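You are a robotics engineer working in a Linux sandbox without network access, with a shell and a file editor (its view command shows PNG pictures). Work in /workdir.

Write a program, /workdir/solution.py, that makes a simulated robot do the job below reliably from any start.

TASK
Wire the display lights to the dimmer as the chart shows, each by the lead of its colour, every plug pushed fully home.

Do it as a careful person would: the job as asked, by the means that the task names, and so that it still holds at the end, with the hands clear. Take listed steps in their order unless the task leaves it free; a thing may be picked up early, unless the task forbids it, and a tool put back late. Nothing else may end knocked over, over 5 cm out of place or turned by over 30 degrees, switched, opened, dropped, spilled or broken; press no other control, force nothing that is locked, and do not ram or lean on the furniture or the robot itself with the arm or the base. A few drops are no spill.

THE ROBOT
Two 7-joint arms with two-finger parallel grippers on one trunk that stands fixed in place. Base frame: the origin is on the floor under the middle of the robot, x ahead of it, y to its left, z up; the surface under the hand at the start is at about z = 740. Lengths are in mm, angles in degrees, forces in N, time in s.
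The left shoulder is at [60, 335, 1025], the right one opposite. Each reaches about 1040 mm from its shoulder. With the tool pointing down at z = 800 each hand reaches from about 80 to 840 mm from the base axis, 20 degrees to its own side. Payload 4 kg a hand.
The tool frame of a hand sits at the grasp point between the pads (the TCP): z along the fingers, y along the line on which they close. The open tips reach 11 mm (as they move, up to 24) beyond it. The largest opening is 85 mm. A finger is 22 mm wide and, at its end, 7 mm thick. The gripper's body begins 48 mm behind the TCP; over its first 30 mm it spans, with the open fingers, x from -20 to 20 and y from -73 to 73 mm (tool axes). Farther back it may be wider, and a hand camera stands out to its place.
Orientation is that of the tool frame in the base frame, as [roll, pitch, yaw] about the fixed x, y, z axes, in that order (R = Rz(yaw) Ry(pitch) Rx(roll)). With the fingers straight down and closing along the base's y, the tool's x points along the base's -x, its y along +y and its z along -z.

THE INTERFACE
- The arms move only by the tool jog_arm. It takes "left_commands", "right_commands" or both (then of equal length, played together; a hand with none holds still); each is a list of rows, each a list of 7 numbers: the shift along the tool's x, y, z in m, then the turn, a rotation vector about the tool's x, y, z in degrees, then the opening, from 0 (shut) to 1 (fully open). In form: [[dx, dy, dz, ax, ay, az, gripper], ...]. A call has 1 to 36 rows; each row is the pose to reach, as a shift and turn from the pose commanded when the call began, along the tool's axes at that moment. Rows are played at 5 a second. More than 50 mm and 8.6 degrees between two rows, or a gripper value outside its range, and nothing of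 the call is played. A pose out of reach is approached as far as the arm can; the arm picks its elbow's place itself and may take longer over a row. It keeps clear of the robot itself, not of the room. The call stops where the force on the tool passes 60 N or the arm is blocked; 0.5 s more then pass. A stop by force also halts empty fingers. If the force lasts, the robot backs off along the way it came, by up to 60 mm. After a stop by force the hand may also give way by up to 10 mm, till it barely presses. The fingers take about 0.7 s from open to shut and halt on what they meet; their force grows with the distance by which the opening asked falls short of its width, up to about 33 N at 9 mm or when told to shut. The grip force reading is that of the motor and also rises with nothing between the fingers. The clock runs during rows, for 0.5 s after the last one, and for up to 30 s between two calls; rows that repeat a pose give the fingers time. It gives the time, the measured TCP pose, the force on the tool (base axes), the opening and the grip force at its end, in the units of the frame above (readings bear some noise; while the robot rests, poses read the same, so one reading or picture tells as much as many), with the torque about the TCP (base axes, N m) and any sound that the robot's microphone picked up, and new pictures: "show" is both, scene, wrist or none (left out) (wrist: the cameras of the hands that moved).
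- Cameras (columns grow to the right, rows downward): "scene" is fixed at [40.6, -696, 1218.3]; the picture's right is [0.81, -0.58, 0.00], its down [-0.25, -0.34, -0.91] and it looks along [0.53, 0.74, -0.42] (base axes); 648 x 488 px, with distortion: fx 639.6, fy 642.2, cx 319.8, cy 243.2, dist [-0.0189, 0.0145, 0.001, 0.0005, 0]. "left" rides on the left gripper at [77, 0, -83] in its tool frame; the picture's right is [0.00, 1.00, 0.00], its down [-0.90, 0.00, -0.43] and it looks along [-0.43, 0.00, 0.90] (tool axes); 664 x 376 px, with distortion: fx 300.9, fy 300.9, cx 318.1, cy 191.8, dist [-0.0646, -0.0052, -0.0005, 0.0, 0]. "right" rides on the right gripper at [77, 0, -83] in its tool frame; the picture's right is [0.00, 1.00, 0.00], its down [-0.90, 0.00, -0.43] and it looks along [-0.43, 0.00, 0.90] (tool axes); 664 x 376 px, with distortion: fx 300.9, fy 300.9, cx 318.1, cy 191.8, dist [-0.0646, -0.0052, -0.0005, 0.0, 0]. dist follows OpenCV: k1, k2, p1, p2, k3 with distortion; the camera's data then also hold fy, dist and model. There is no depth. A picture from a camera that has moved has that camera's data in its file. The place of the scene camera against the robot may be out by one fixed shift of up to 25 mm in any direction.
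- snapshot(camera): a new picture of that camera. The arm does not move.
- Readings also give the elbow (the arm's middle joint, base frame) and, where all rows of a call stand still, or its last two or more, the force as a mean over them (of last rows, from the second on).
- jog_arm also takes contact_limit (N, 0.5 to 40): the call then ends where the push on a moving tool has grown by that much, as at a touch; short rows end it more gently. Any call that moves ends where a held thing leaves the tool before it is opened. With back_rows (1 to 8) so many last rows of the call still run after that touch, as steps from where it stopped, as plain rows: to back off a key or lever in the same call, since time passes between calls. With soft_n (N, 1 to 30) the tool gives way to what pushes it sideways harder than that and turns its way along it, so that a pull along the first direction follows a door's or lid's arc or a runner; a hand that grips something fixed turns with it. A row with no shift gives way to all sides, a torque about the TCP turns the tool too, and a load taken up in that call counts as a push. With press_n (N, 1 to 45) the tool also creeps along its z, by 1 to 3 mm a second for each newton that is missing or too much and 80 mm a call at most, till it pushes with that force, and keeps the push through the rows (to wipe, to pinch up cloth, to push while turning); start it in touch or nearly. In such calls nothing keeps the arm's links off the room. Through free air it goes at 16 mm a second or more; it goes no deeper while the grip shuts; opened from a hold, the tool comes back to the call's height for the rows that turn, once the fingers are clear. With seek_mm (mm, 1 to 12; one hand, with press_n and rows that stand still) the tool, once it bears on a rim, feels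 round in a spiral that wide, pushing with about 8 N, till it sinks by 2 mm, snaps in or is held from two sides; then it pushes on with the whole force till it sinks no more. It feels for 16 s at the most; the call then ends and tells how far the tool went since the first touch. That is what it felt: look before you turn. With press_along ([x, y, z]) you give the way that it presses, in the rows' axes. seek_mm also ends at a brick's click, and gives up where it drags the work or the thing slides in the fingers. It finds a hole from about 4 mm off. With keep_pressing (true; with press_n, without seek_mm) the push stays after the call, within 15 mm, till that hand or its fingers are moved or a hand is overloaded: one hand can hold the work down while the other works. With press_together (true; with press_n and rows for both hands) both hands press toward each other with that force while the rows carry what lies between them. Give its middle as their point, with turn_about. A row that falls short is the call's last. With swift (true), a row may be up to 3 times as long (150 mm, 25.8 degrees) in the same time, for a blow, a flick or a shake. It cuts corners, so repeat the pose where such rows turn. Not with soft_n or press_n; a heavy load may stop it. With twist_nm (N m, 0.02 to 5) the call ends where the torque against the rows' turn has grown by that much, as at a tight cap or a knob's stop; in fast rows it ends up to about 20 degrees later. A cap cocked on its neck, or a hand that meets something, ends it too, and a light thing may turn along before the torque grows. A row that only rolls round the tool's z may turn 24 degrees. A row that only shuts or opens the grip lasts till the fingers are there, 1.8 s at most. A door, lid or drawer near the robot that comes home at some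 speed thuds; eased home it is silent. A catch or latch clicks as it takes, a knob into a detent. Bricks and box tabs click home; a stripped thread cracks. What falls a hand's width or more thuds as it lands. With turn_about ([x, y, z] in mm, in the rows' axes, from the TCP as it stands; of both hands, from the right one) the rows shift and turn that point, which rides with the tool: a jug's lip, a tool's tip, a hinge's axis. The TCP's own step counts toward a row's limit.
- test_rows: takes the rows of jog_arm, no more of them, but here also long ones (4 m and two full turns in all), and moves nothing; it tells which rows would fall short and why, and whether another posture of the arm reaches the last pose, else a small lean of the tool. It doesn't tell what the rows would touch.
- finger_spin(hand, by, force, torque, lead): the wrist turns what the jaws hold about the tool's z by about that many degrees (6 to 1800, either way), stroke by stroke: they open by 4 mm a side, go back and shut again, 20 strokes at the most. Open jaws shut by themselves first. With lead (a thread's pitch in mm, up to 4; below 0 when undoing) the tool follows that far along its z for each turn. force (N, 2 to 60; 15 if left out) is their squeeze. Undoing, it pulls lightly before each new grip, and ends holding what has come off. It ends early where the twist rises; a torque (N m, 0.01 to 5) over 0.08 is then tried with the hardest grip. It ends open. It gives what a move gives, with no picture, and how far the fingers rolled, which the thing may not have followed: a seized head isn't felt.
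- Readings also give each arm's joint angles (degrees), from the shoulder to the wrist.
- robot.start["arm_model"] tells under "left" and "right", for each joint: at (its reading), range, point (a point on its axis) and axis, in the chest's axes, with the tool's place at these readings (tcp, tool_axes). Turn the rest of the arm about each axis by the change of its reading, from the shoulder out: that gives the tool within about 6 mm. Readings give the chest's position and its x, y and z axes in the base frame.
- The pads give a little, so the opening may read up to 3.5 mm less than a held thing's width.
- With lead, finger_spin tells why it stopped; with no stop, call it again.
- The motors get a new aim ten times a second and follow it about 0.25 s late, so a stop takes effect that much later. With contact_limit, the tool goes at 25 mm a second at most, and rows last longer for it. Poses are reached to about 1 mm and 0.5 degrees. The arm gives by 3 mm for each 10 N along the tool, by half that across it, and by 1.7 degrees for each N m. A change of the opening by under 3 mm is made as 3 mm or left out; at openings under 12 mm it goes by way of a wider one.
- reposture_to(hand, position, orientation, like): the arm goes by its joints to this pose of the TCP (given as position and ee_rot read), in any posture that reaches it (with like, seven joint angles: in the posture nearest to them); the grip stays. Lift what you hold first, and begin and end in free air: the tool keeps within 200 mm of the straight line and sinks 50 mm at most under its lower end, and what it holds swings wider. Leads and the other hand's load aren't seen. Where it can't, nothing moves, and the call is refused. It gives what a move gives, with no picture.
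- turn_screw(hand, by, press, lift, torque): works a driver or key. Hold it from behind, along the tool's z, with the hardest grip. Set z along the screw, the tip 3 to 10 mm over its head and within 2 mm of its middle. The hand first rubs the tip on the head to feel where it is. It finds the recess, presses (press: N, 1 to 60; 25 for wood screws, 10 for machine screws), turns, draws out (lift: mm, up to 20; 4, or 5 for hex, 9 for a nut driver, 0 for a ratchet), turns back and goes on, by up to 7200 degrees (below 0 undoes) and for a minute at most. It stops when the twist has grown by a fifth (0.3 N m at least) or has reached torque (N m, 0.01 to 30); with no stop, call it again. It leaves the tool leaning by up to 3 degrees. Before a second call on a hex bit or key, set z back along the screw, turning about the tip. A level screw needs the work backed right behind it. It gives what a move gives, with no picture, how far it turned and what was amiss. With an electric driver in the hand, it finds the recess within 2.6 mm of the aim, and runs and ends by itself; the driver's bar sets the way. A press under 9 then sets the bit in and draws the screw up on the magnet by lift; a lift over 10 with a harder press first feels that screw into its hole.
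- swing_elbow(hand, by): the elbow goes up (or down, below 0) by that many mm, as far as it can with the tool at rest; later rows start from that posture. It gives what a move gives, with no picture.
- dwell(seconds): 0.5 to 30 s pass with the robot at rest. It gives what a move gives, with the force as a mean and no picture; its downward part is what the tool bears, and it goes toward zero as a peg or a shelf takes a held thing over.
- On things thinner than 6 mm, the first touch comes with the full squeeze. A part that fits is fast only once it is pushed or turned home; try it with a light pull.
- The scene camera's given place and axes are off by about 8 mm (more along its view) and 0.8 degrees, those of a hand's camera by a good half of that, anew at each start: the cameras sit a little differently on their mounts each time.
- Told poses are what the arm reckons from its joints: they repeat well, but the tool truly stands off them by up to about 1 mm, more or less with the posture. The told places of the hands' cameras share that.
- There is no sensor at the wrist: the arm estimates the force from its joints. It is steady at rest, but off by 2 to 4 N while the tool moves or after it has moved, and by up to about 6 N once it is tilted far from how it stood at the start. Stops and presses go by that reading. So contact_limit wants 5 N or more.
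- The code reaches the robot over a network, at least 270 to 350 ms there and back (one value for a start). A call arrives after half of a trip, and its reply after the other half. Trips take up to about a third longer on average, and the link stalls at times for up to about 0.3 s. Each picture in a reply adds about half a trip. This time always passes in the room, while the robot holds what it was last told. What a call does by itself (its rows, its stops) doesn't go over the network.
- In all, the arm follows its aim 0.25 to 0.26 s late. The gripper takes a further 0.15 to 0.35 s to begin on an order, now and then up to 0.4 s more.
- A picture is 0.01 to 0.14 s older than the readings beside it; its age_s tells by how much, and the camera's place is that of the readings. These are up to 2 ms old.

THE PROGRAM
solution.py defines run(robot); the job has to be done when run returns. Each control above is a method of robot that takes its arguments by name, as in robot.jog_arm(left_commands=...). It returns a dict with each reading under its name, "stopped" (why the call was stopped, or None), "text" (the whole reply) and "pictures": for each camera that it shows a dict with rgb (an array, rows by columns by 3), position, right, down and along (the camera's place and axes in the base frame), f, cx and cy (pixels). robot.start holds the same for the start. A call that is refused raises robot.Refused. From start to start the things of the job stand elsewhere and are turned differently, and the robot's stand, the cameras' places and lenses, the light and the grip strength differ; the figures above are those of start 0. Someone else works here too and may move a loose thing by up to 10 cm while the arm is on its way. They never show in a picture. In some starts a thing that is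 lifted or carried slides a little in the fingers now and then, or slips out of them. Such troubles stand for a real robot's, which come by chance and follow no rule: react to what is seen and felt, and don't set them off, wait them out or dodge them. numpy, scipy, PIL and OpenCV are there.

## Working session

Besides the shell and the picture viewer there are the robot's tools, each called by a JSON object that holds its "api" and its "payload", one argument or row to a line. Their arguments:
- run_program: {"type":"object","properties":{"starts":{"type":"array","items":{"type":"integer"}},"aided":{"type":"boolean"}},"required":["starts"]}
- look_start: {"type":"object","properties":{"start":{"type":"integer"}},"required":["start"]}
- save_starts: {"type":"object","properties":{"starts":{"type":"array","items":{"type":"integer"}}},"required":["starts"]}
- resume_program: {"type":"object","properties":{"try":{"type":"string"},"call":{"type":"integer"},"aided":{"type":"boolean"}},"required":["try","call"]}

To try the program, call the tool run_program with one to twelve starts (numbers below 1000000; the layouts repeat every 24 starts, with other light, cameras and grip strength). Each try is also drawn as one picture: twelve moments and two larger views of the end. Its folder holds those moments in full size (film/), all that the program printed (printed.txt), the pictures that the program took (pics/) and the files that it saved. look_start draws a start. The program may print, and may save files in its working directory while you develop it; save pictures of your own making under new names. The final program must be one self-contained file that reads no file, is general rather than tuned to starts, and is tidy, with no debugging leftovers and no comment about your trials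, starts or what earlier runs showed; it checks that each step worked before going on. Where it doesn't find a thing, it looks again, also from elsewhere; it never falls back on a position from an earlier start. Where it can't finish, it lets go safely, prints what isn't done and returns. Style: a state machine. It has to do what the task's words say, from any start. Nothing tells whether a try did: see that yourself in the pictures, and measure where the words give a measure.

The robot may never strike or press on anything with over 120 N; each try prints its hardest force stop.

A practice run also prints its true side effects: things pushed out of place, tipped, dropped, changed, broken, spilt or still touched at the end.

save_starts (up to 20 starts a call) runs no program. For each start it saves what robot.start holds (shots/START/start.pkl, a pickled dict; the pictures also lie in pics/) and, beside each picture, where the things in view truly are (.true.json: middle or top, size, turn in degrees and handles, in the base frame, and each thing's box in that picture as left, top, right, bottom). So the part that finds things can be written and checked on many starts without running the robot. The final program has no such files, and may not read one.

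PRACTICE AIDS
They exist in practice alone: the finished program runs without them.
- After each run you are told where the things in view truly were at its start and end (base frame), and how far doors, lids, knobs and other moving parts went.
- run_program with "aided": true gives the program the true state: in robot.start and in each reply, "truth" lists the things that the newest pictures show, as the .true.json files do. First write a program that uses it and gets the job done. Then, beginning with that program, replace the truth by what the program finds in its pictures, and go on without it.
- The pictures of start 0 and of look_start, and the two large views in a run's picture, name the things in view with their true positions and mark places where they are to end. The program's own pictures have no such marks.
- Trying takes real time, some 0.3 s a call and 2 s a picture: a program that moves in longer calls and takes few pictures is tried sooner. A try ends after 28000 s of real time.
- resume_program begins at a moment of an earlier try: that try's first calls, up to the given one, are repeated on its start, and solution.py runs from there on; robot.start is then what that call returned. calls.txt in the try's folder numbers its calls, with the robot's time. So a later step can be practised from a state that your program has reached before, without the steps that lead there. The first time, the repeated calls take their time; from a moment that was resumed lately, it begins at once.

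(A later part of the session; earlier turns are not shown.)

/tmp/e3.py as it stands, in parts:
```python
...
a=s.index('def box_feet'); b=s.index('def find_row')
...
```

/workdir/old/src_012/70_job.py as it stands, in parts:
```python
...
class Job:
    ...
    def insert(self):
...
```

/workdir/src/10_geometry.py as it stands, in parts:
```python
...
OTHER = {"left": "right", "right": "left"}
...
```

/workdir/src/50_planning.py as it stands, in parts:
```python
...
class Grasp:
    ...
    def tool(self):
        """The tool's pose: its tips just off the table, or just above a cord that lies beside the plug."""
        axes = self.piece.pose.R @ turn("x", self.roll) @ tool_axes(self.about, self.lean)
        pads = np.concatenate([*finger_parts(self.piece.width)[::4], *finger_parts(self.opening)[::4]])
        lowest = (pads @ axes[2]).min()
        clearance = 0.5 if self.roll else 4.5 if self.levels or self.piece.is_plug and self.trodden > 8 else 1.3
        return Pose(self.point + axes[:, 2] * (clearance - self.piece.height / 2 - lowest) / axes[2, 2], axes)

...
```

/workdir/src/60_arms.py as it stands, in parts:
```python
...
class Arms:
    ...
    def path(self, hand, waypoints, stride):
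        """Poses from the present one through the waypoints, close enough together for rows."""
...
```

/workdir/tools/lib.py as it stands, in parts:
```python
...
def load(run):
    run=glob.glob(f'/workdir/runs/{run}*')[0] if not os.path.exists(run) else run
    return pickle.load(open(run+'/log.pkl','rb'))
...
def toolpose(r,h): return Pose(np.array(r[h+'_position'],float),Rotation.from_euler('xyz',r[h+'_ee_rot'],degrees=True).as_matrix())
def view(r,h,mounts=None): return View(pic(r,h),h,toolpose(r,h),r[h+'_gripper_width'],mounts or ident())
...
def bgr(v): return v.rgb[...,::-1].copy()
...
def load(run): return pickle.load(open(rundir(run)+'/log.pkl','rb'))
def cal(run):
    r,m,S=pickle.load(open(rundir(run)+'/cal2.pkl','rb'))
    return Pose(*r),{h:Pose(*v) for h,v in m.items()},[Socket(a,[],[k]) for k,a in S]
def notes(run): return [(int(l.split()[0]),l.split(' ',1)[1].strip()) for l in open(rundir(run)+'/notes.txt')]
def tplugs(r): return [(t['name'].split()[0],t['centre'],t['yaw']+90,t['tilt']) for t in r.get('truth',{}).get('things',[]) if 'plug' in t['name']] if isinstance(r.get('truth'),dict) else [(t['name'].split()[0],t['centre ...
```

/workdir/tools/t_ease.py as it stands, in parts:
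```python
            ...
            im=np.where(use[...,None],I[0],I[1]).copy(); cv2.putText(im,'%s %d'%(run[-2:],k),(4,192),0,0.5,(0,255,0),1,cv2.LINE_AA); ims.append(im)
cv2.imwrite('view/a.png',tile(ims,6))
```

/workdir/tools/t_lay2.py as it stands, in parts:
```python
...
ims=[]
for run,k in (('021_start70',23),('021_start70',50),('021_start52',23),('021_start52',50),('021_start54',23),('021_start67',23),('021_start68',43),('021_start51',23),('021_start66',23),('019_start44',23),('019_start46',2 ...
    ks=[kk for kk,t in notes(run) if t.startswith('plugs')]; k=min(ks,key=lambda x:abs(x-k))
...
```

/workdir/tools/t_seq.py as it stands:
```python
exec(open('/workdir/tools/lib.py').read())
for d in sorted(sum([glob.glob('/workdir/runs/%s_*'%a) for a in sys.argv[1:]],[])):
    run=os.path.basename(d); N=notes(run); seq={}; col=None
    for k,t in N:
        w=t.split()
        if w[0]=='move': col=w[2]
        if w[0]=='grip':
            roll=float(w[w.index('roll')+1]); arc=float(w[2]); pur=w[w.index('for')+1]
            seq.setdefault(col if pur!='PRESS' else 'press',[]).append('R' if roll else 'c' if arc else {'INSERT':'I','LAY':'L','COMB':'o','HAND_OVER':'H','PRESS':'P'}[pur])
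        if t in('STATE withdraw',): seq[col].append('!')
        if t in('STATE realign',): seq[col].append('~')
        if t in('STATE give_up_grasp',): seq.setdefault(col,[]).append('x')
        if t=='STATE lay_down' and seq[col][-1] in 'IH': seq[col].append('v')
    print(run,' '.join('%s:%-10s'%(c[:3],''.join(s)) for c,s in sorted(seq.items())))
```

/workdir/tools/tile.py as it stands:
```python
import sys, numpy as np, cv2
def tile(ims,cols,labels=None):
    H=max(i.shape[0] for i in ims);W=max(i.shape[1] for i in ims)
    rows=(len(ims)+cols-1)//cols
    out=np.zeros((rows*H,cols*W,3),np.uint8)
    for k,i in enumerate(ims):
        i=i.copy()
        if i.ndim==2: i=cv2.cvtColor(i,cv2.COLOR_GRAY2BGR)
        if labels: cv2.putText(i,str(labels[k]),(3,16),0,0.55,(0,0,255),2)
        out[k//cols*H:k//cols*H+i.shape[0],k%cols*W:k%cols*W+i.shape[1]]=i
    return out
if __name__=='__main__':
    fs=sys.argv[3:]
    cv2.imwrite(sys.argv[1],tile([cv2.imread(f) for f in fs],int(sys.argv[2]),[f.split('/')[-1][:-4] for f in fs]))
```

{"api": "run_program", "payload": {
  "starts": [72,73,77,79,80],
  "aided": true
}}

```text
start 72: the program ran to its end; ended at 317 s after 100 calls; force stops 0; side effects: none; picture: runs/023_start72/film.png
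truly, at the start (base frame, mm): red lead middle [337.0, 130.0, 743.0]; red plug middle [349.0, -14.0, 746.0], turned -165.0 degrees; red plug middle [399.0, 0.0, 746.0], turned -165.0 degrees; blue lead middle [486.0, -126.0, 743.0]; blue plug middle [441.0, 6.0, 746.0], turned 18.0 degrees; blue plug middle [491.0, 21.0, 746.0], turned 18.0 degrees; yellow lead middle [456.0, 229.0, 743.0]; yellow plug middle [441.0, 85.0, 746.0], turned -176.0 degrees; yellow plug middle [493.0, 89.0, 746.0], turned -176.0 degrees; black lead middle [342.0, -224.0, 743.0]; black plug middle [305.0, -84.0, 746.0], turned 4.0 degrees; black plug middle [357.0, -80.0, 746.0], turned 4.0 degrees; wiring chart middle [826.0, 101.0, 873.0], turned -82.0 degrees
truly, at the end (base frame, mm): red lead middle [336.0, 130.0, 743.0]; red plug middle [349.0, -14.0, 746.0], turned -165.0 degrees; red plug middle [399.0, 0.0, 746.0], turned -165.0 degrees; blue lead middle [419.0, -73.0, 746.0]; blue plug middle [443.0, 36.0, 746.0], turned -29.0 degrees; blue plug middle [546.0, 20.0, 770.0], turned -90.0 degrees; yellow lead middle [440.0, 115.0, 748.0]; yellow plug middle [429.0, 69.0, 746.0], turned -121.0 degrees; yellow plug middle [546.0, -20.0, 770.0], turned -90.0 degrees; black lead middle [299.0, -244.0, 743.0]; black plug middle [304.0, -81.0, 746.0], turned 0.0 degrees; black plug middle [445.0, -202.0, 754.0], turned -62.0 degrees
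Not done: the red lead is not plugged into the dimmer.
Not done: the red lead is not plugged into its light.
Not done: the blue lead is not plugged into its light.
Not done: the yellow lead is not plugged into its light.
Not done: the black lead is not plugged into the dimmer.
Not done: the black lead is not plugged into its light.

start 73: the program ran to its end; ended at 312 s after 98 calls; force stops 0; side effects: none; picture: runs/023_start73/film.png
truly, at the start (base frame, mm): red lead middle [438.0, 207.0, 743.0]; red plug middle [456.0, 63.0, 746.0], turned -163.0 degrees; red plug middle [506.0, 79.0, 746.0], turned -163.0 degrees; blue lead middle [546.0, -288.0, 743.0]; blue plug middle [549.0, -142.0, 746.0], turned -14.0 degrees; blue plug middle [599.0, -155.0, 746.0], turned -14.0 degrees; yellow lead middle [528.0, 190.0, 743.0]; yellow plug middle [572.0, 52.0, 746.0], turned -152.0 degrees; yellow plug middle [618.0, 76.0, 746.0], turned -152.0 degrees; black lead middle [458.0, -371.0, 743.0]; black plug middle [455.0, -224.0, 746.0], turned -8.0 degrees; black plug middle [504.0, -237.0, 746.0], turned -17.0 degrees
truly, at the end (base frame, mm): red lead middle [436.0, 206.0, 743.0]; red plug middle [456.0, 63.0, 746.0], turned -163.0 degrees; red plug middle [505.0, 78.0, 746.0], turned -154.0 degrees; blue lead middle [584.0, -126.0, 751.0]; blue plug middle [468.0, -92.0, 746.0], turned 19.0 degrees; blue plug middle [646.0, 20.0, 770.0], turned -92.0 degrees; yellow lead middle [483.0, -29.0, 759.0]; yellow plug middle [552.0, 74.0, 748.0], turned 129.0 degrees; yellow plug middle [646.0, -20.0, 770.0], turned -90.0 degrees; black lead middle [525.0, -190.0, 748.0]; black plug middle [376.0, -133.0, 746.0], turned 29.0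 degrees; black plug middle [645.0, -60.0, 771.0], turned -90.0 degrees
Not done: the red lead is not plugged into the dimmer.
Not done: the red lead is not plugged into its light.
Not done: the blue lead is not plugged into its light.
Not done: the yellow lead is not plugged into its light.
Not done: the black lead is not plugged into its light.

start 77: the program ran to its end; ended at 335 s after 99 calls; force stops 0; side effects: none; picture: runs/023_start77/film.png
truly, at the start (base frame, mm): red lead middle [378.0, 291.0, 743.0]; red plug middle [365.0, 146.0, 746.0], turned -175.0 degrees; red plug middle [417.0, 151.0, 746.0], turned -175.0 degrees; blue lead middle [491.0, -174.0, 743.0]; blue plug middle [464.0, -31.0, 746.0], turned 1.0 degrees; blue plug middle [516.0, -33.0, 746.0], turned 1.0 degrees; yellow lead middle [523.0, 201.0, 743.0]; yellow plug middle [443.0, 81.0, 746.0], turned 157.0 degrees; yellow plug middle [491.0, 60.0, 746.0], turned 157.0 degrees; black lead middle [532.0, -259.0, 743.0]; black plug middle [501.0, -117.0, 746.0], turned 0.0 degrees; black plug middle [553.0, -117.0, 746.0], turned 2.0 degrees; wiring chart middle [874.0, -55.0, 873.0], turned -84.0 degrees
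truly, at the end (base frame, mm): red lead middle [378.0, 291.0, 743.0]; red plug middle [365.0, 146.0, 746.0], turned -175.0 degrees; red plug middle [417.0, 151.0, 746.0], turned -175.0 degrees; blue lead middle [481.0, -44.0, 746.0]; blue plug middle [445.0, 58.0, 746.0], turned -28.0 degrees; blue plug middle [596.0, 70.0, 770.0], turned -90.0 degrees; yellow lead middle [513.0, 153.0, 748.0]; yellow plug middle [404.0, 59.0, 746.0], turned 165.0 degrees; yellow plug middle [596.0, 30.0, 770.0], turned -90.0 degrees; black lead middle [436.0, -1.0, 750.0]; black plug middle [506.0, -70.0, 746.0], turned -162.0 degrees; black plug middle [596.0, -10.0, 770.0], turned -90.0 degrees
Not done: the red lead is not plugged into the dimmer.
Not done: the red lead is not plugged into its light.
Not done: the blue lead is not plugged into its light.
Not done: the yellow lead is not plugged into its light.
Not done: the black lead is not plugged into its light.

start 79: the program ran to its end; ended at 319 s after 84 calls; force stops 0; side effects: none; picture: runs/023_start79/film.png
truly, at the start (base frame, mm): red lead middle [434.0, 156.0, 740.0]; red plug middle [497.0, 26.0, 746.0], turned -144.0 degrees; red plug middle [539.0, 56.0, 746.0], turned -144.0 degrees; blue lead middle [555.0, -249.0, 743.0]; blue plug middle [598.0, -112.0, 746.0], turned -28.0 degrees; blue plug middle [644.0, -136.0, 746.0], turned -28.0 degrees; yellow lead middle [628.0, 266.0, 743.0]; yellow plug middle [597.0, 124.0, 746.0], turned 178.0 degrees; yellow plug middle [649.0, 123.0, 746.0], turned 178.0 degrees; black lead middle [629.0, -171.0, 744.0]; black plug middle [570.0, -43.0, 746.0], turned 15.0 degrees; black plug middle [620.0, -29.0, 746.0], turned 15.0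 degrees
truly, at the end (base frame, mm): red lead middle [430.0, 151.0, 740.0]; red plug middle [497.0, 26.0, 746.0], turned -144.0 degrees; red plug middle [536.0, 52.0, 746.0], turned -128.0 degrees; blue lead middle [621.0, -133.0, 752.0]; blue plug middle [598.0, -110.0, 746.0], turned -32.0 degrees; blue plug middle [696.0, 20.0, 770.0], turned -90.0 degrees; yellow lead middle [612.0, -170.0, 757.0]; yellow plug middle [696.0, -320.0, 770.0], turned -90.0 degrees; yellow plug middle [696.0, -20.0, 770.0], turned -89.0 degrees; black lead middle [537.0, -139.0, 748.0]; black plug middle [573.0, -43.0, 746.0], turned -46.0 degrees; black plug middle [692.0, -60.0, 770.0], turned -90.0 degrees
Not done: the red lead is not plugged into the dimmer.
Not done: the red lead is not plugged into its light.
Not done: the blue lead is not plugged into its light.
Not done: the black lead is not plugged into its light.

start 80: the program ran to its end; ended at 314 s after 100 calls; force stops 0; side effects: none; picture: runs/023_start80/film.png
truly, at the start (base frame, mm): red lead middle [377.0, 200.0, 743.0]; red plug middle [311.0, 71.0, 746.0], turned 163.0 degrees; red plug middle [361.0, 56.0, 746.0], turned 163.0 degrees; blue lead middle [469.0, -63.0, 746.0]; blue plug middle [443.0, 82.0, 746.0], turned -13.0 degrees; blue plug middle [494.0, 71.0, 746.0], turned -13.0 degrees; yellow lead middle [504.0, 289.0, 743.0]; yellow plug middle [460.0, 151.0, 746.0], turned 173.0 degrees; yellow plug middle [512.0, 144.0, 746.0], turned 173.0 degrees; black lead middle [482.0, -133.0, 743.0]; black plug middle [393.0, -19.0, 746.0], turned 28.0 degrees; black plug middle [439.0, 5.0, 746.0], turned 28.0 degrees; wiring chart middle [831.0, 73.0, 873.0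], turned -84.0 degrees
truly, at the end (base frame, mm): red lead middle [332.0, 265.0, 743.0]; red plug middle [311.0, 73.0, 746.0], turned 171.0 degrees; red plug middle [420.0, 218.0, 746.0], turned 172.0 degrees; blue lead middle [422.0, -9.0, 753.0]; blue plug middle [458.0, 72.0, 746.0], turned -1.0 degrees; blue plug middle [546.0, 70.0, 770.0], turned -90.0 degrees; yellow lead middle [408.0, 361.0, 745.0]; yellow plug middle [430.0, 311.0, 746.0], turned -141.0 degrees; yellow plug middle [425.0, 181.0, 746.0], turned -134.0 degrees; black lead middle [484.0, -136.0, 743.0]; black plug middle [391.0, -27.0, 746.0], turned 32.0 degrees; black plug middle [439.0, 5.0, 746.0], turned 27.0 degrees
Not done: the red lead is not plugged into the dimmer.
Not done: the red lead is not plugged into its light.
Not done: the blue lead is not plugged into its light.
Not done: the yellow lead is not plugged into the dimmer.
Not done: the yellow lead is not plugged into its light.
Not done: the black lead is not plugged into the dimmer.
Not done: the black lead is not plugged into its light.
```

```bash
cd /workdir && python - <<'EOF'
import sys; sys.path.insert(0,'tools')
from lib import *
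for d in sorted(glob.glob('runs/023_*')):
    run=os.path.basename(d); L=load(run); N=notes(run)
    for i,(k,t) in enumerate(N):
        w=t.split()
        if w[0]=='move': col=w[2]; h=w[1]
        if w[0]=='FAKE': fake=w[1]
        if t=='STATE level':
            out=[]
            for kk in range(k,min(k+5,len(L))):
                r=L[kk]; tool=toolpose(r,h); c=[x for x in tplugs(r) if x[0]==col]
                if c: b=min(c,key=lambda x:np.linalg.norm(np.array(x[1])-tool.p)); out.append('%d(z%.0f,%.1f)'%(b[3]-90,b[1][2],tool.p[2]-b[1][2]))
            res=[]
            for kk,tt in N[i+1:]:
                if tt.startswith('STATE survey'): break
                if tt.startswith(('pushed','sought')): res.append('ok' if 'snap' in tt else 'no'); 
                if tt.startswith('levelled'): res.append(tt.split()[1])
            print(run[4:],k,fake,col[:3],' '.join(out),res); fake='real'
EOF
python tools/t_seq.py 023; grep -E "pushed|STATE (re|in)" runs/023_start79/notes.txt | cut -c1-100
```

```text
start72 56 20 bla 20(z755,23.8) 19(z751,23.0) 20(z829,23.1) 20(z830,23.6) 20(z774,23.3) ['5.1', 'no', 'no', 'no']
start73 56 -14 bla -13(z754,23.0) -4(z747,21.0) -4(z747,21.0) -4(z827,20.2) -4(z826,19.4) ['2.3', 'ok']
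start77 30 -14 blu -14(z755,22.7) -11(z749,21.5) -11(z749,21.4) -11(z828,21.7) -11(z827,22.2) ['4.8', 'no', 'ok']
start77 61 18 yel 18(z757,20.5) 18(z750,20.5) 18(z750,20.8) 18(z829,20.2) 18(z829,20.8) ['5.2', 'no', 'no', 'no']
start77 90 real yel -5(z747,22.2) 0(z746,20.8) 0(z825,20.9) 0(z825,20.7) -1(z770,20.6) ['-2.0', 'ok']
start79 30 -20 bla -20(z753,24.5) -19(z750,24.3) -19(z750,24.4) -19(z829,23.9) -19(z829,24.7) ['8.7', 'no', 'no', 'no', 'ok']
023_start72 bla:I~!IxIx    blu:I          yel:I         
023_start73 bla:I          blu:I          yel:IILox     
023_start77 bla:I          blu:I          yel:I~~!I     
023_start79 bla:I~         blu:I          yel:II        
023_start80 blu:I          yel:RI!oxc    
21 STATE read_chart
37 pushed 28.0 gap 4.7 off [-4.7  1.   0.9] [] stopped in row 13 (right hand) [-1.4, 1.9, 3.0]
38 pushed 40.0 gap 1.9 off [-1.9  0.5  2.8] [] stopped in row 22 (right hand) [-3.8, 1.8, 3.2]
38 STATE realign
41 pushed 28.0 gap 4.2 off [-4.2  0.4  2.4] [] stopped in row 13 (right hand) [-2.7, -0.7, 5.0]
42 pushed 40.0 gap -5.6 off [ 5.6  0.4 -2.5] ['snap'] stopped in row 16 (right hand) [8.2, 3.0, -3.7
42 STATE release
55 pushed 28.0 gap 0.8 off [-0.8 -0.2  0.4] ['snap'] stopped in row 15 (left hand): [-1.4, -0.7, 1.7
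55 STATE release
68 pushed 28.0 gap -1.0 off [1.  0.1 0.4] ['snap'] stopped in row 15 (right hand) [-2.8, -0.1, 2.6]
68 STATE release
81 pushed 28.0 gap 0.9 off [-0.9  0.5  0.3] ['snap'] stopped in row 15 (right hand) [-2.3, 0.2, 1.7]
81 STATE release
```

```bash
cd /workdir && python - <<'EOF'
import sys; sys.path.insert(0,'tools')
from lib import *
run='021_start67'; L=load(run); N=notes(run); row,m,S=cal(run); ims=[]
for i,(k,t) in enumerate(N):
    w=t.split()
    if w[0]=='move': col=w[2]; h=w[1]; mv=t
    if t=='STATE descend' and col=='blue':
        r=L[k]; tool=toolpose(r,h); c=[x for x in tplugs(r) if x[0]==col]; b=min(c,key=lambda x:np.linalg.norm(np.array(x[1])-tool.p))
        res=[' '.join(tt.split()[1:4])+' z'+tt.split(']')[0].split()[-1] for kk,tt in N[i:i+30] if tt.startswith(('pushed','sought')) and kk<k+22]
        print(k,h[0],np.round(b[1]),'yaw',round(b[2]),'tilt',round(b[3]-90),mv[mv.index('shift'):mv.index('roll')],res[:4])
        v=view(r,h,m); ims.append(cv2.resize(bgr(v)[:330,130:530],None,fx=1,fy=1)); cv2.putText(ims[-1],'%d t%d'%(k,b[3]-90),(4,20),0,0.6,(0,255,0),1)
cv2.imwrite('view/a.png',tile(ims[:12],4))
EOF
```

```text
26 r [ 619. -123.  746.] yaw 113 tilt 0 shift -4.0 lean 0.0  []
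40 r [ 519. -122.  746.] yaw 121 tilt 0 shift -4.0 lean 0.0  ['28.0 gap 4.9 z-0.7', '40.0 gap 3.3 z0.7', '28.0 gap 5.2 z-2.3', '40.0 gap 3.8 z-2.2']
69 l [627. -71. 746.] yaw 33 tilt 0 shift -9.0 lean 10.0  ['28.0 gap 9.1 z-4.4', '28.0 gap 3.7 z-4.8', '40.0 gap -3.3 z-8.', 'gap -0.8 off z-2.3']
97 r [543.  81. 750.] yaw 71 tilt 18 shift -4.0 lean 0.0  ['28.0 gap 2.5 z-4.1', '40.0 gap -3.8 z-9.1', '28.0 gap -7.1 z0.2', '40.0 gap -7.6 z-1.1']
126 r [ 538. -299.  750.] yaw -88 tilt 18 shift -4.0 lean 0.0  ['28.0 gap 3.0 z-1.6', '40.0 gap -4.5 z-7.5', '28.0 gap -7.7 z-0.6', '40.0 gap -8.3 z-1.1']
155 l [541. 111. 749.] yaw 70 tilt 14 shift -9.0 lean 0.0  ['28.0 gap 4.7 z-1.9', '40.0 gap 2.2 z-5.7', '28.0 gap -0.4 z-3.2', '40.0 gap -8.1 z-8.2']
184 r [ 542. -256.  749.] yaw -83 tilt 15 shift -4.0 lean 0.0  ['28.0 gap 3.3 z-3.2', '40.0 gap -3.4 z-10.5', '28.0 gap -7.1 z-0.4', '40.0 gap -7.5 z-1.']
214 r [543. 152. 749.] yaw 72 tilt 12 shift -4.0 lean 0.0  ['28.0 gap 6.4 z-0.4', '40.0 gap -3.9 z-11.4', '28.0 gap -7.3 z0.5', '40.0 gap -7.6 z-0.']
243 r [ 541. -220.  750.] yaw -68 tilt 18 shift -4.0 lean 0.0  ['28.0 gap 5.3 z-0.7', '40.0 gap -4.2 z-9.9', '28.0 gap -7.1 z-1.', '40.0 gap -7.9 z-0.6']
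272 r [ 536. -331.  750.] yaw -78 tilt 17 shift -4.0 lean 0.0  ['28.0 gap 4.2 z-1.', '40.0 gap -4.0 z-8.5', '28.0 gap -7.1 z-0.2', '40.0 gap -7.7 z-0.7']
314 r [540.  56. 747.] yaw 72 tilt 5 shift -4.0 lean 0.0  ['28.0 gap -2.5 z-1.4']
367 l [527.  22. 749.] yaw 102 tilt -11 shift -4.0 lean 0.0  []
383 l [482.  10. 746.] yaw 125 tilt -2 shift -4.0 lean 0.0  ['28.0 gap -2.5 z-0.6']
```

View /workdir/view/a.png

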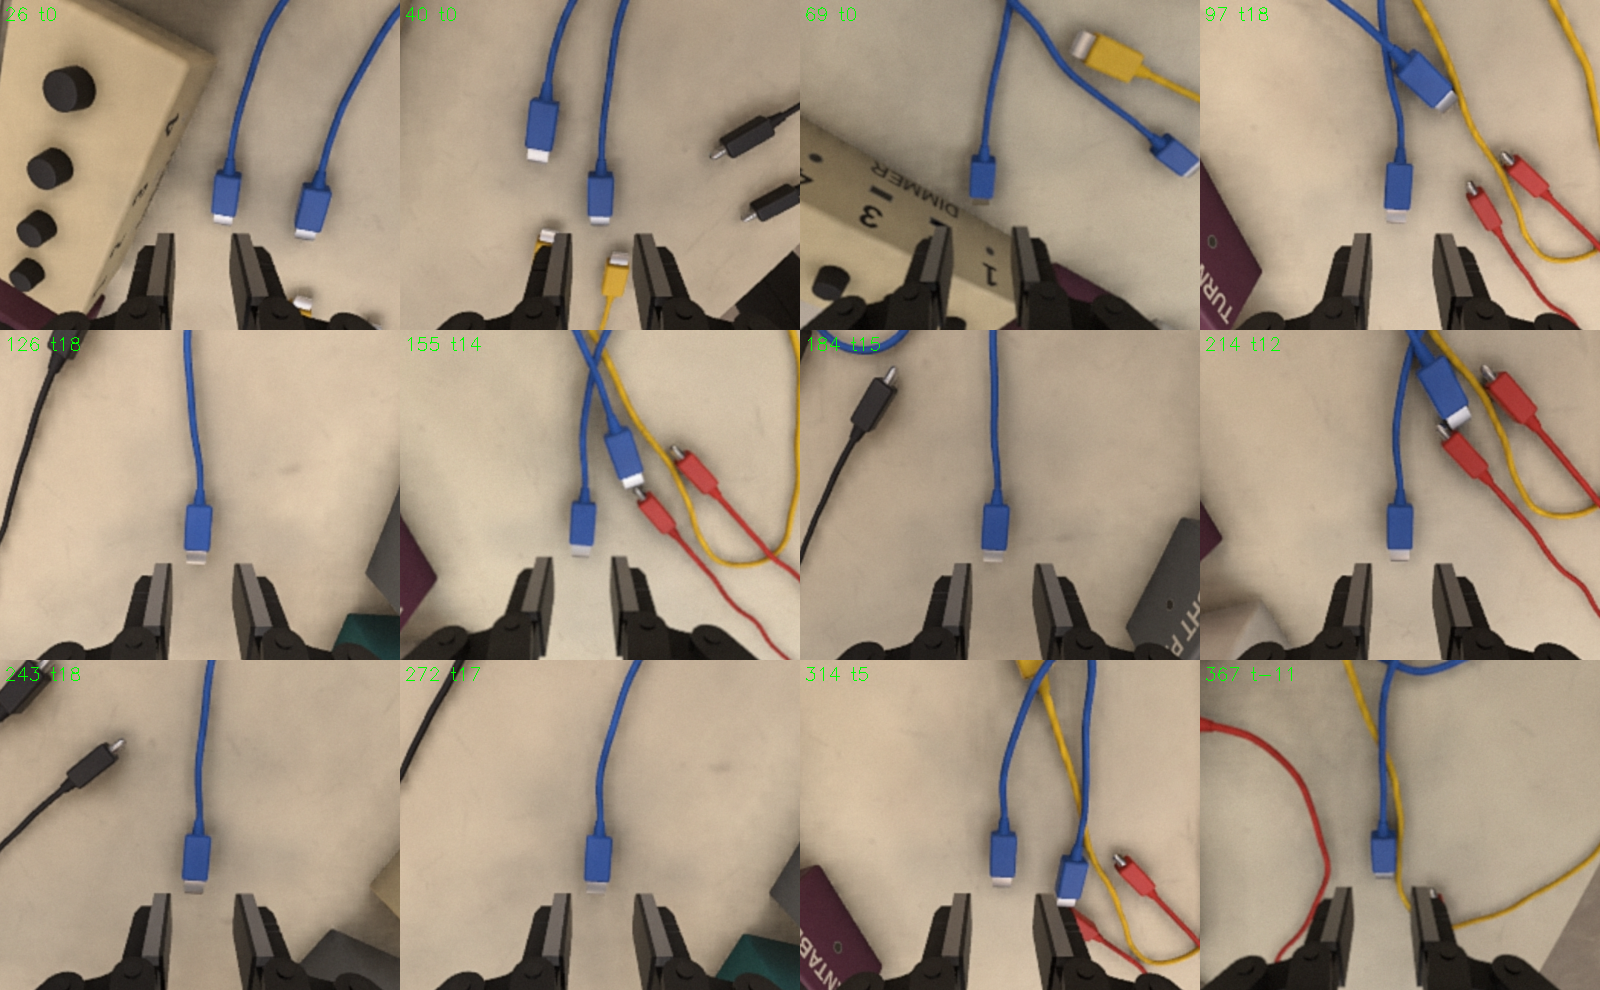

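```bash
cd /workdir && python - <<'EOF'
import sys,re; sys.path.insert(0,'tools')
from lib import *
ok=[]
for d in sorted(sum([glob.glob('runs/%s_*'%a) for a in ('018','019','020','021','022','023')],[])):
    run=os.path.basename(d); L=load(run); N=notes(run)
    for i,(k,t) in enumerate(N):
        w=t.split()
        if w[0]=='move': col=w[2]; h=w[1]
        if w[0]=='taken': h=OTHER[h]
        if t=='STATE push' and N[i-1][1]=='STATE align':
            r=L[k]; tool=toolpose(r,h); c=[x for x in tplugs(r) if x[0]==col]
            if not c: continue
            b=min(c,key=lambda x:np.linalg.norm(np.array(x[1])-tool.p)); res=[]
            for kk,tt in N[i+1:]:
                if tt.startswith('STATE') and tt.split()[1] not in('push','realign','search'): break
                if tt.startswith(('pushed','sought')):
                    g=float(tt.split('gap')[1].split()[0]); off=np.array(tt.split('[')[1].split(']')[0].split(),float); res.append((g,off[1],off[2],'snap' in tt))
            if res[0][3]: ok.append((b[3]-90,b[1][2]-770,*res[0][:3])); continue
            if run=='021_start67' and k>160: continue
            print(run[:3],run[9:],col[:3],'tilt %3d dz %2d'%(b[3]-90,b[1][2]-770),' | '.join('%4.1f %4.1f %4.1f%s'%(*x[:3],' OK'*x[3]) for x in res[:4]))
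ok=np.array(ok); print(len(ok),np.percentile(ok,[0,2,50,98,100],axis=0))
EOF
```

```text
018 1 yel tilt   0 dz -3  5.4 -2.7 -2.1 | -4.5 -3.7 -4.8 | -7.7  0.4  0.7
018 15 yel tilt   0 dz -2  9.2 -1.5 -0.7 |  5.9 -1.4  0.8
018 19 blu tilt   0 dz -2  6.4  0.2  0.9 | -1.8  0.3 -0.9 |  2.2 -1.2 -1.2
018 3 yel tilt   0 dz -2  9.0 -2.0 -1.0 | -3.2 -0.3  4.5 OK
018 3 bla tilt   0 dz  1  3.0  0.2  0.2 |  2.2  0.4  1.1 OK
018 6 yel tilt   0 dz -3  7.7 -1.3 -0.4 | -3.0  0.3  3.7 OK
018 6 yel tilt -20 dz  1  7.1  0.8 -0.7 |  1.9 -0.8  8.5
018 6 yel tilt -15 dz  4  1.6  0.2  1.8 | -1.2 -0.1  3.1 | -2.9 -0.0  4.2
019 28 yel tilt   0 dz -2  1.4  0.6  0.3 | -1.1  0.4 -0.7 OK
019 46 yel tilt -19 dz  3  7.2  0.1  0.2 | -0.5  0.5  7.6
019 46 yel tilt -14 dz  4  5.6 -0.1  1.5 |  0.7  0.1  0.7 |  4.1 -0.9 -1.7
019 46 yel tilt  -8 dz  2  3.7 -0.1  0.4 |  1.0 -0.2  1.5 |  0.3  0.1  2.7
019 46 yel tilt -12 dz  3  5.8  0.6  1.9 | -2.6  0.0 -5.7 OK
020 10 yel tilt   8 dz -2  5.1  0.4 -1.1 | -8.5  0.5 -6.5 | -7.3 -0.8 -0.4 | -7.8 -0.8  0.0
020 10 yel tilt -14 dz  3  9.6  0.5  1.0 |  1.5 -0.6 -1.4 OK
020 10 blu tilt  -7 dz  1  2.6  0.1  0.4 | -0.2  0.2 -0.7 OK
020 10 red tilt -17 dz  4  8.7 -1.7 -0.4 |  0.7  0.7 -1.6 OK
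020 12 blu tilt  -7 dz  2  6.2  0.2  1.2 |  3.1 -0.0  1.6 |  3.6  0.2 -0.9 | -0.2 -0.2 -0.0 OK
020 12 yel tilt -16 dz  3 42.3  0.5  1.4 |  5.1  0.1  0.9 | -0.7 -0.5  0.1 OK
020 12 red tilt -10 dz  2  4.9  0.1  1.9 |  2.6  0.1  3.4 |  0.1  0.1  0.1 OK
020 14 yel tilt -10 dz  1 60.2  3.9  0.3 |  4.9 -0.3  1.2 OK
020 14 bla tilt  13 dz -1  3.4  0.6 -2.9 |  1.6  0.5 -1.7 |  3.4  0.7 -4.8 |  0.4  0.8 -8.7
020 2 blu tilt -10 dz  2  7.7 -0.1  2.2 |  1.1  0.0 -0.2 OK
020 2 yel tilt -20 dz  2 10.3 -2.1 -0.9 |  7.0 -0.2  1.3 |  2.0 -0.3 -1.1 OK
020 2 red tilt   9 dz -2  5.5  0.4 -0.3 |  3.4  0.1  0.1 |  7.2  0.5 -2.2 | -3.1  0.0  4.8 OK
020 2 bla tilt -13 dz  3  7.0 -0.1  2.9 |  5.6  0.0  3.6 |  1.1  0.0  0.2 OK
020 5 blu tilt   9 dz -3  5.6  0.6 -0.7 | -7.8  0.5 -7.7 | -6.9 -0.3 -0.3 | -7.2  0.1 -0.3
020 5 bla tilt -13 dz  2  9.4  0.0  1.8 |  2.0  0.4  0.5 OK
020 5 yel tilt  -7 dz  1  5.4  0.5  1.3 | -0.5  0.3 -0.7 OK
020 7 bla tilt  -8 dz  2 45.4 -1.2 -0.1 |  0.7  0.3  0.4 OK
020 7 yel tilt   9 dz -3  5.1 -0.0 -0.3 |  3.7 -0.0 -1.6 |  4.4 -0.1 -3.5 | -2.6  0.6 -9.7
021 48 yel tilt   4 dz -2  4.0 -0.3  0.3 | -1.0 -0.4  1.3 OK
021 50 yel tilt -11 dz  2  7.9  0.0  1.9 |  0.3  0.3 -0.4 OK
021 51 yel tilt  -4 dz  2  4.9 -0.0  0.7 | -2.0  0.2 -0.8 OK
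021 54 yel tilt  -5 dz  0  6.2 -0.1  1.2 | -0.8 -0.2  0.0 OK
021 54 blu tilt  -3 dz -2  9.0  4.6 -1.0 |  9.4  0.5  0.3 |  5.8 -1.1  0.7
021 57 yel tilt  12 dz -2  5.7 -0.4 -2.1 |  1.5  0.1 -3.7 |  3.0 -3.4 -2.9 | -4.0 -5.5 -7.6
021 57 yel tilt  17 dz  4  4.5  0.3  0.5 | -3.7  0.5 -8.9 | -8.3  0.3  0.0 | -9.0  0.0  0.6
021 67 blu tilt   9 dz -2  4.9  0.1 -0.7 |  3.3  0.1  0.7 |  5.2  0.1 -2.3 |  3.8  0.5 -2.2
021 67 blu tilt  15 dz -1  9.1 -2.5 -4.4 |  3.7 -2.3 -4.8 | -3.3 -5.8 -8.0 | -0.8 -5.7 -2.3
021 67 blu tilt  18 dz  5  2.5  1.6 -4.1 | -3.8  2.8 -9.1 | -7.1  0.6  0.2 | -7.6  1.4 -1.1
021 67 blu tilt  21 dz  3  3.0  0.5 -1.6 | -4.5  1.5 -7.5 | -7.7  0.6 -0.6 | -8.3  1.2 -1.1
021 68 yel tilt   0 dz  0  9.9 -2.1 -0.7 | 10.2 -2.3 -1.0 | -3.4  0.1  1.7 OK
021 68 bla tilt   0 dz  0  3.4  0.3  0.9 | -0.9  0.5 -3.0 OK
021 70 yel tilt   3 dz  1  5.7 -0.2 -0.9 | -6.1 -1.2 -1.9 | -7.1  0.7 -0.5 | -8.1 -0.8 -0.6
021 70 yel tilt   0 dz  1  7.5  0.3  0.5 |  6.4 -0.1 -1.1 | -8.0  0.2 -9.0 | -6.0 -3.0  5.3
021 70 yel tilt   0 dz -1  7.0 -0.3 -2.1 |  5.2 -0.2 -3.9 | -5.0 -0.8 -11.2 | -2.8 -3.3  3.8
022 75 blu tilt   9 dz -2  4.4 -0.5 -0.3 | -7.1 -0.8 -0.2 OK
022 76 bla tilt  13 dz -3  6.4  1.0 -1.1 |  3.7  1.8 -0.8 |  5.7  1.1 -2.6 | -2.0  1.8 -8.4
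022 78 yel tilt  11 dz -3  6.5  0.1 -1.7 | -0.8  0.3 -7.4
022 87 red tilt -24 dz  4  9.0 -0.7  1.4 |  8.5 -0.1  1.3 |  4.6 -0.2  7.5
022 90 yel tilt  14 dz -3  5.3  0.1 -1.0 | -8.0  0.0 -11.3
022 90 blu tilt   9 dz -2  3.6  0.5 -0.7 | -8.4  0.2 -7.8
022 91 yel tilt  16 dz -4  3.5  0.8 -0.7 |  1.0  0.9 -3.0 |  1.5  0.6 -1.5 | -4.0  0.3 -4.4
022 92 red tilt  12 dz -3  3.8  0.2 -0.4 |  1.6 -0.3 -0.6 |  4.1 -0.1 -2.0 |  0.1 -0.1 -3.9
022 92 bla tilt  15 dz -4  4.8 -0.2 -1.4 | -1.6  1.4 -6.0
022 94 red tilt  11 dz -3  5.5  0.0 -0.9 |  2.6 -0.7 -0.5 |  5.7  0.0 -3.1 | -3.8 -0.8 -7.7
023 72 bla tilt  20 dz  5  8.2 -1.7 -1.5 |  5.3 -1.0 -0.3 | -7.3 -3.6 -8.1
023 77 blu tilt -11 dz  2  5.2 -1.1  2.3 | -6.1 -1.4 -3.6 OK
023 77 yel tilt  18 dz  4  9.8 -1.6 -0.6 |  7.1 -0.5 -1.5 |  8.8 -5.8 -2.9
023 79 bla tilt -19 dz  4  4.7  1.0  0.9 |  1.9  0.5  2.8 |  4.2  0.4  2.4 | -5.6  0.4 -2.5 OK
023 80 yel tilt   7 dz  7  5.3 -0.3 -0.5 | -3.3 -0.0 -11.0
295 [[-7.   -3.   -4.3  -1.   -2.3 ]
 [-2.   -1.   -2.2  -0.8  -0.7 ]
 [ 0.    0.   -0.1   0.1   0.2 ]
 [ 5.    1.    1.72  1.1   1.1 ]
 [ 6.    4.    5.1   1.7   1.5 ]]
```

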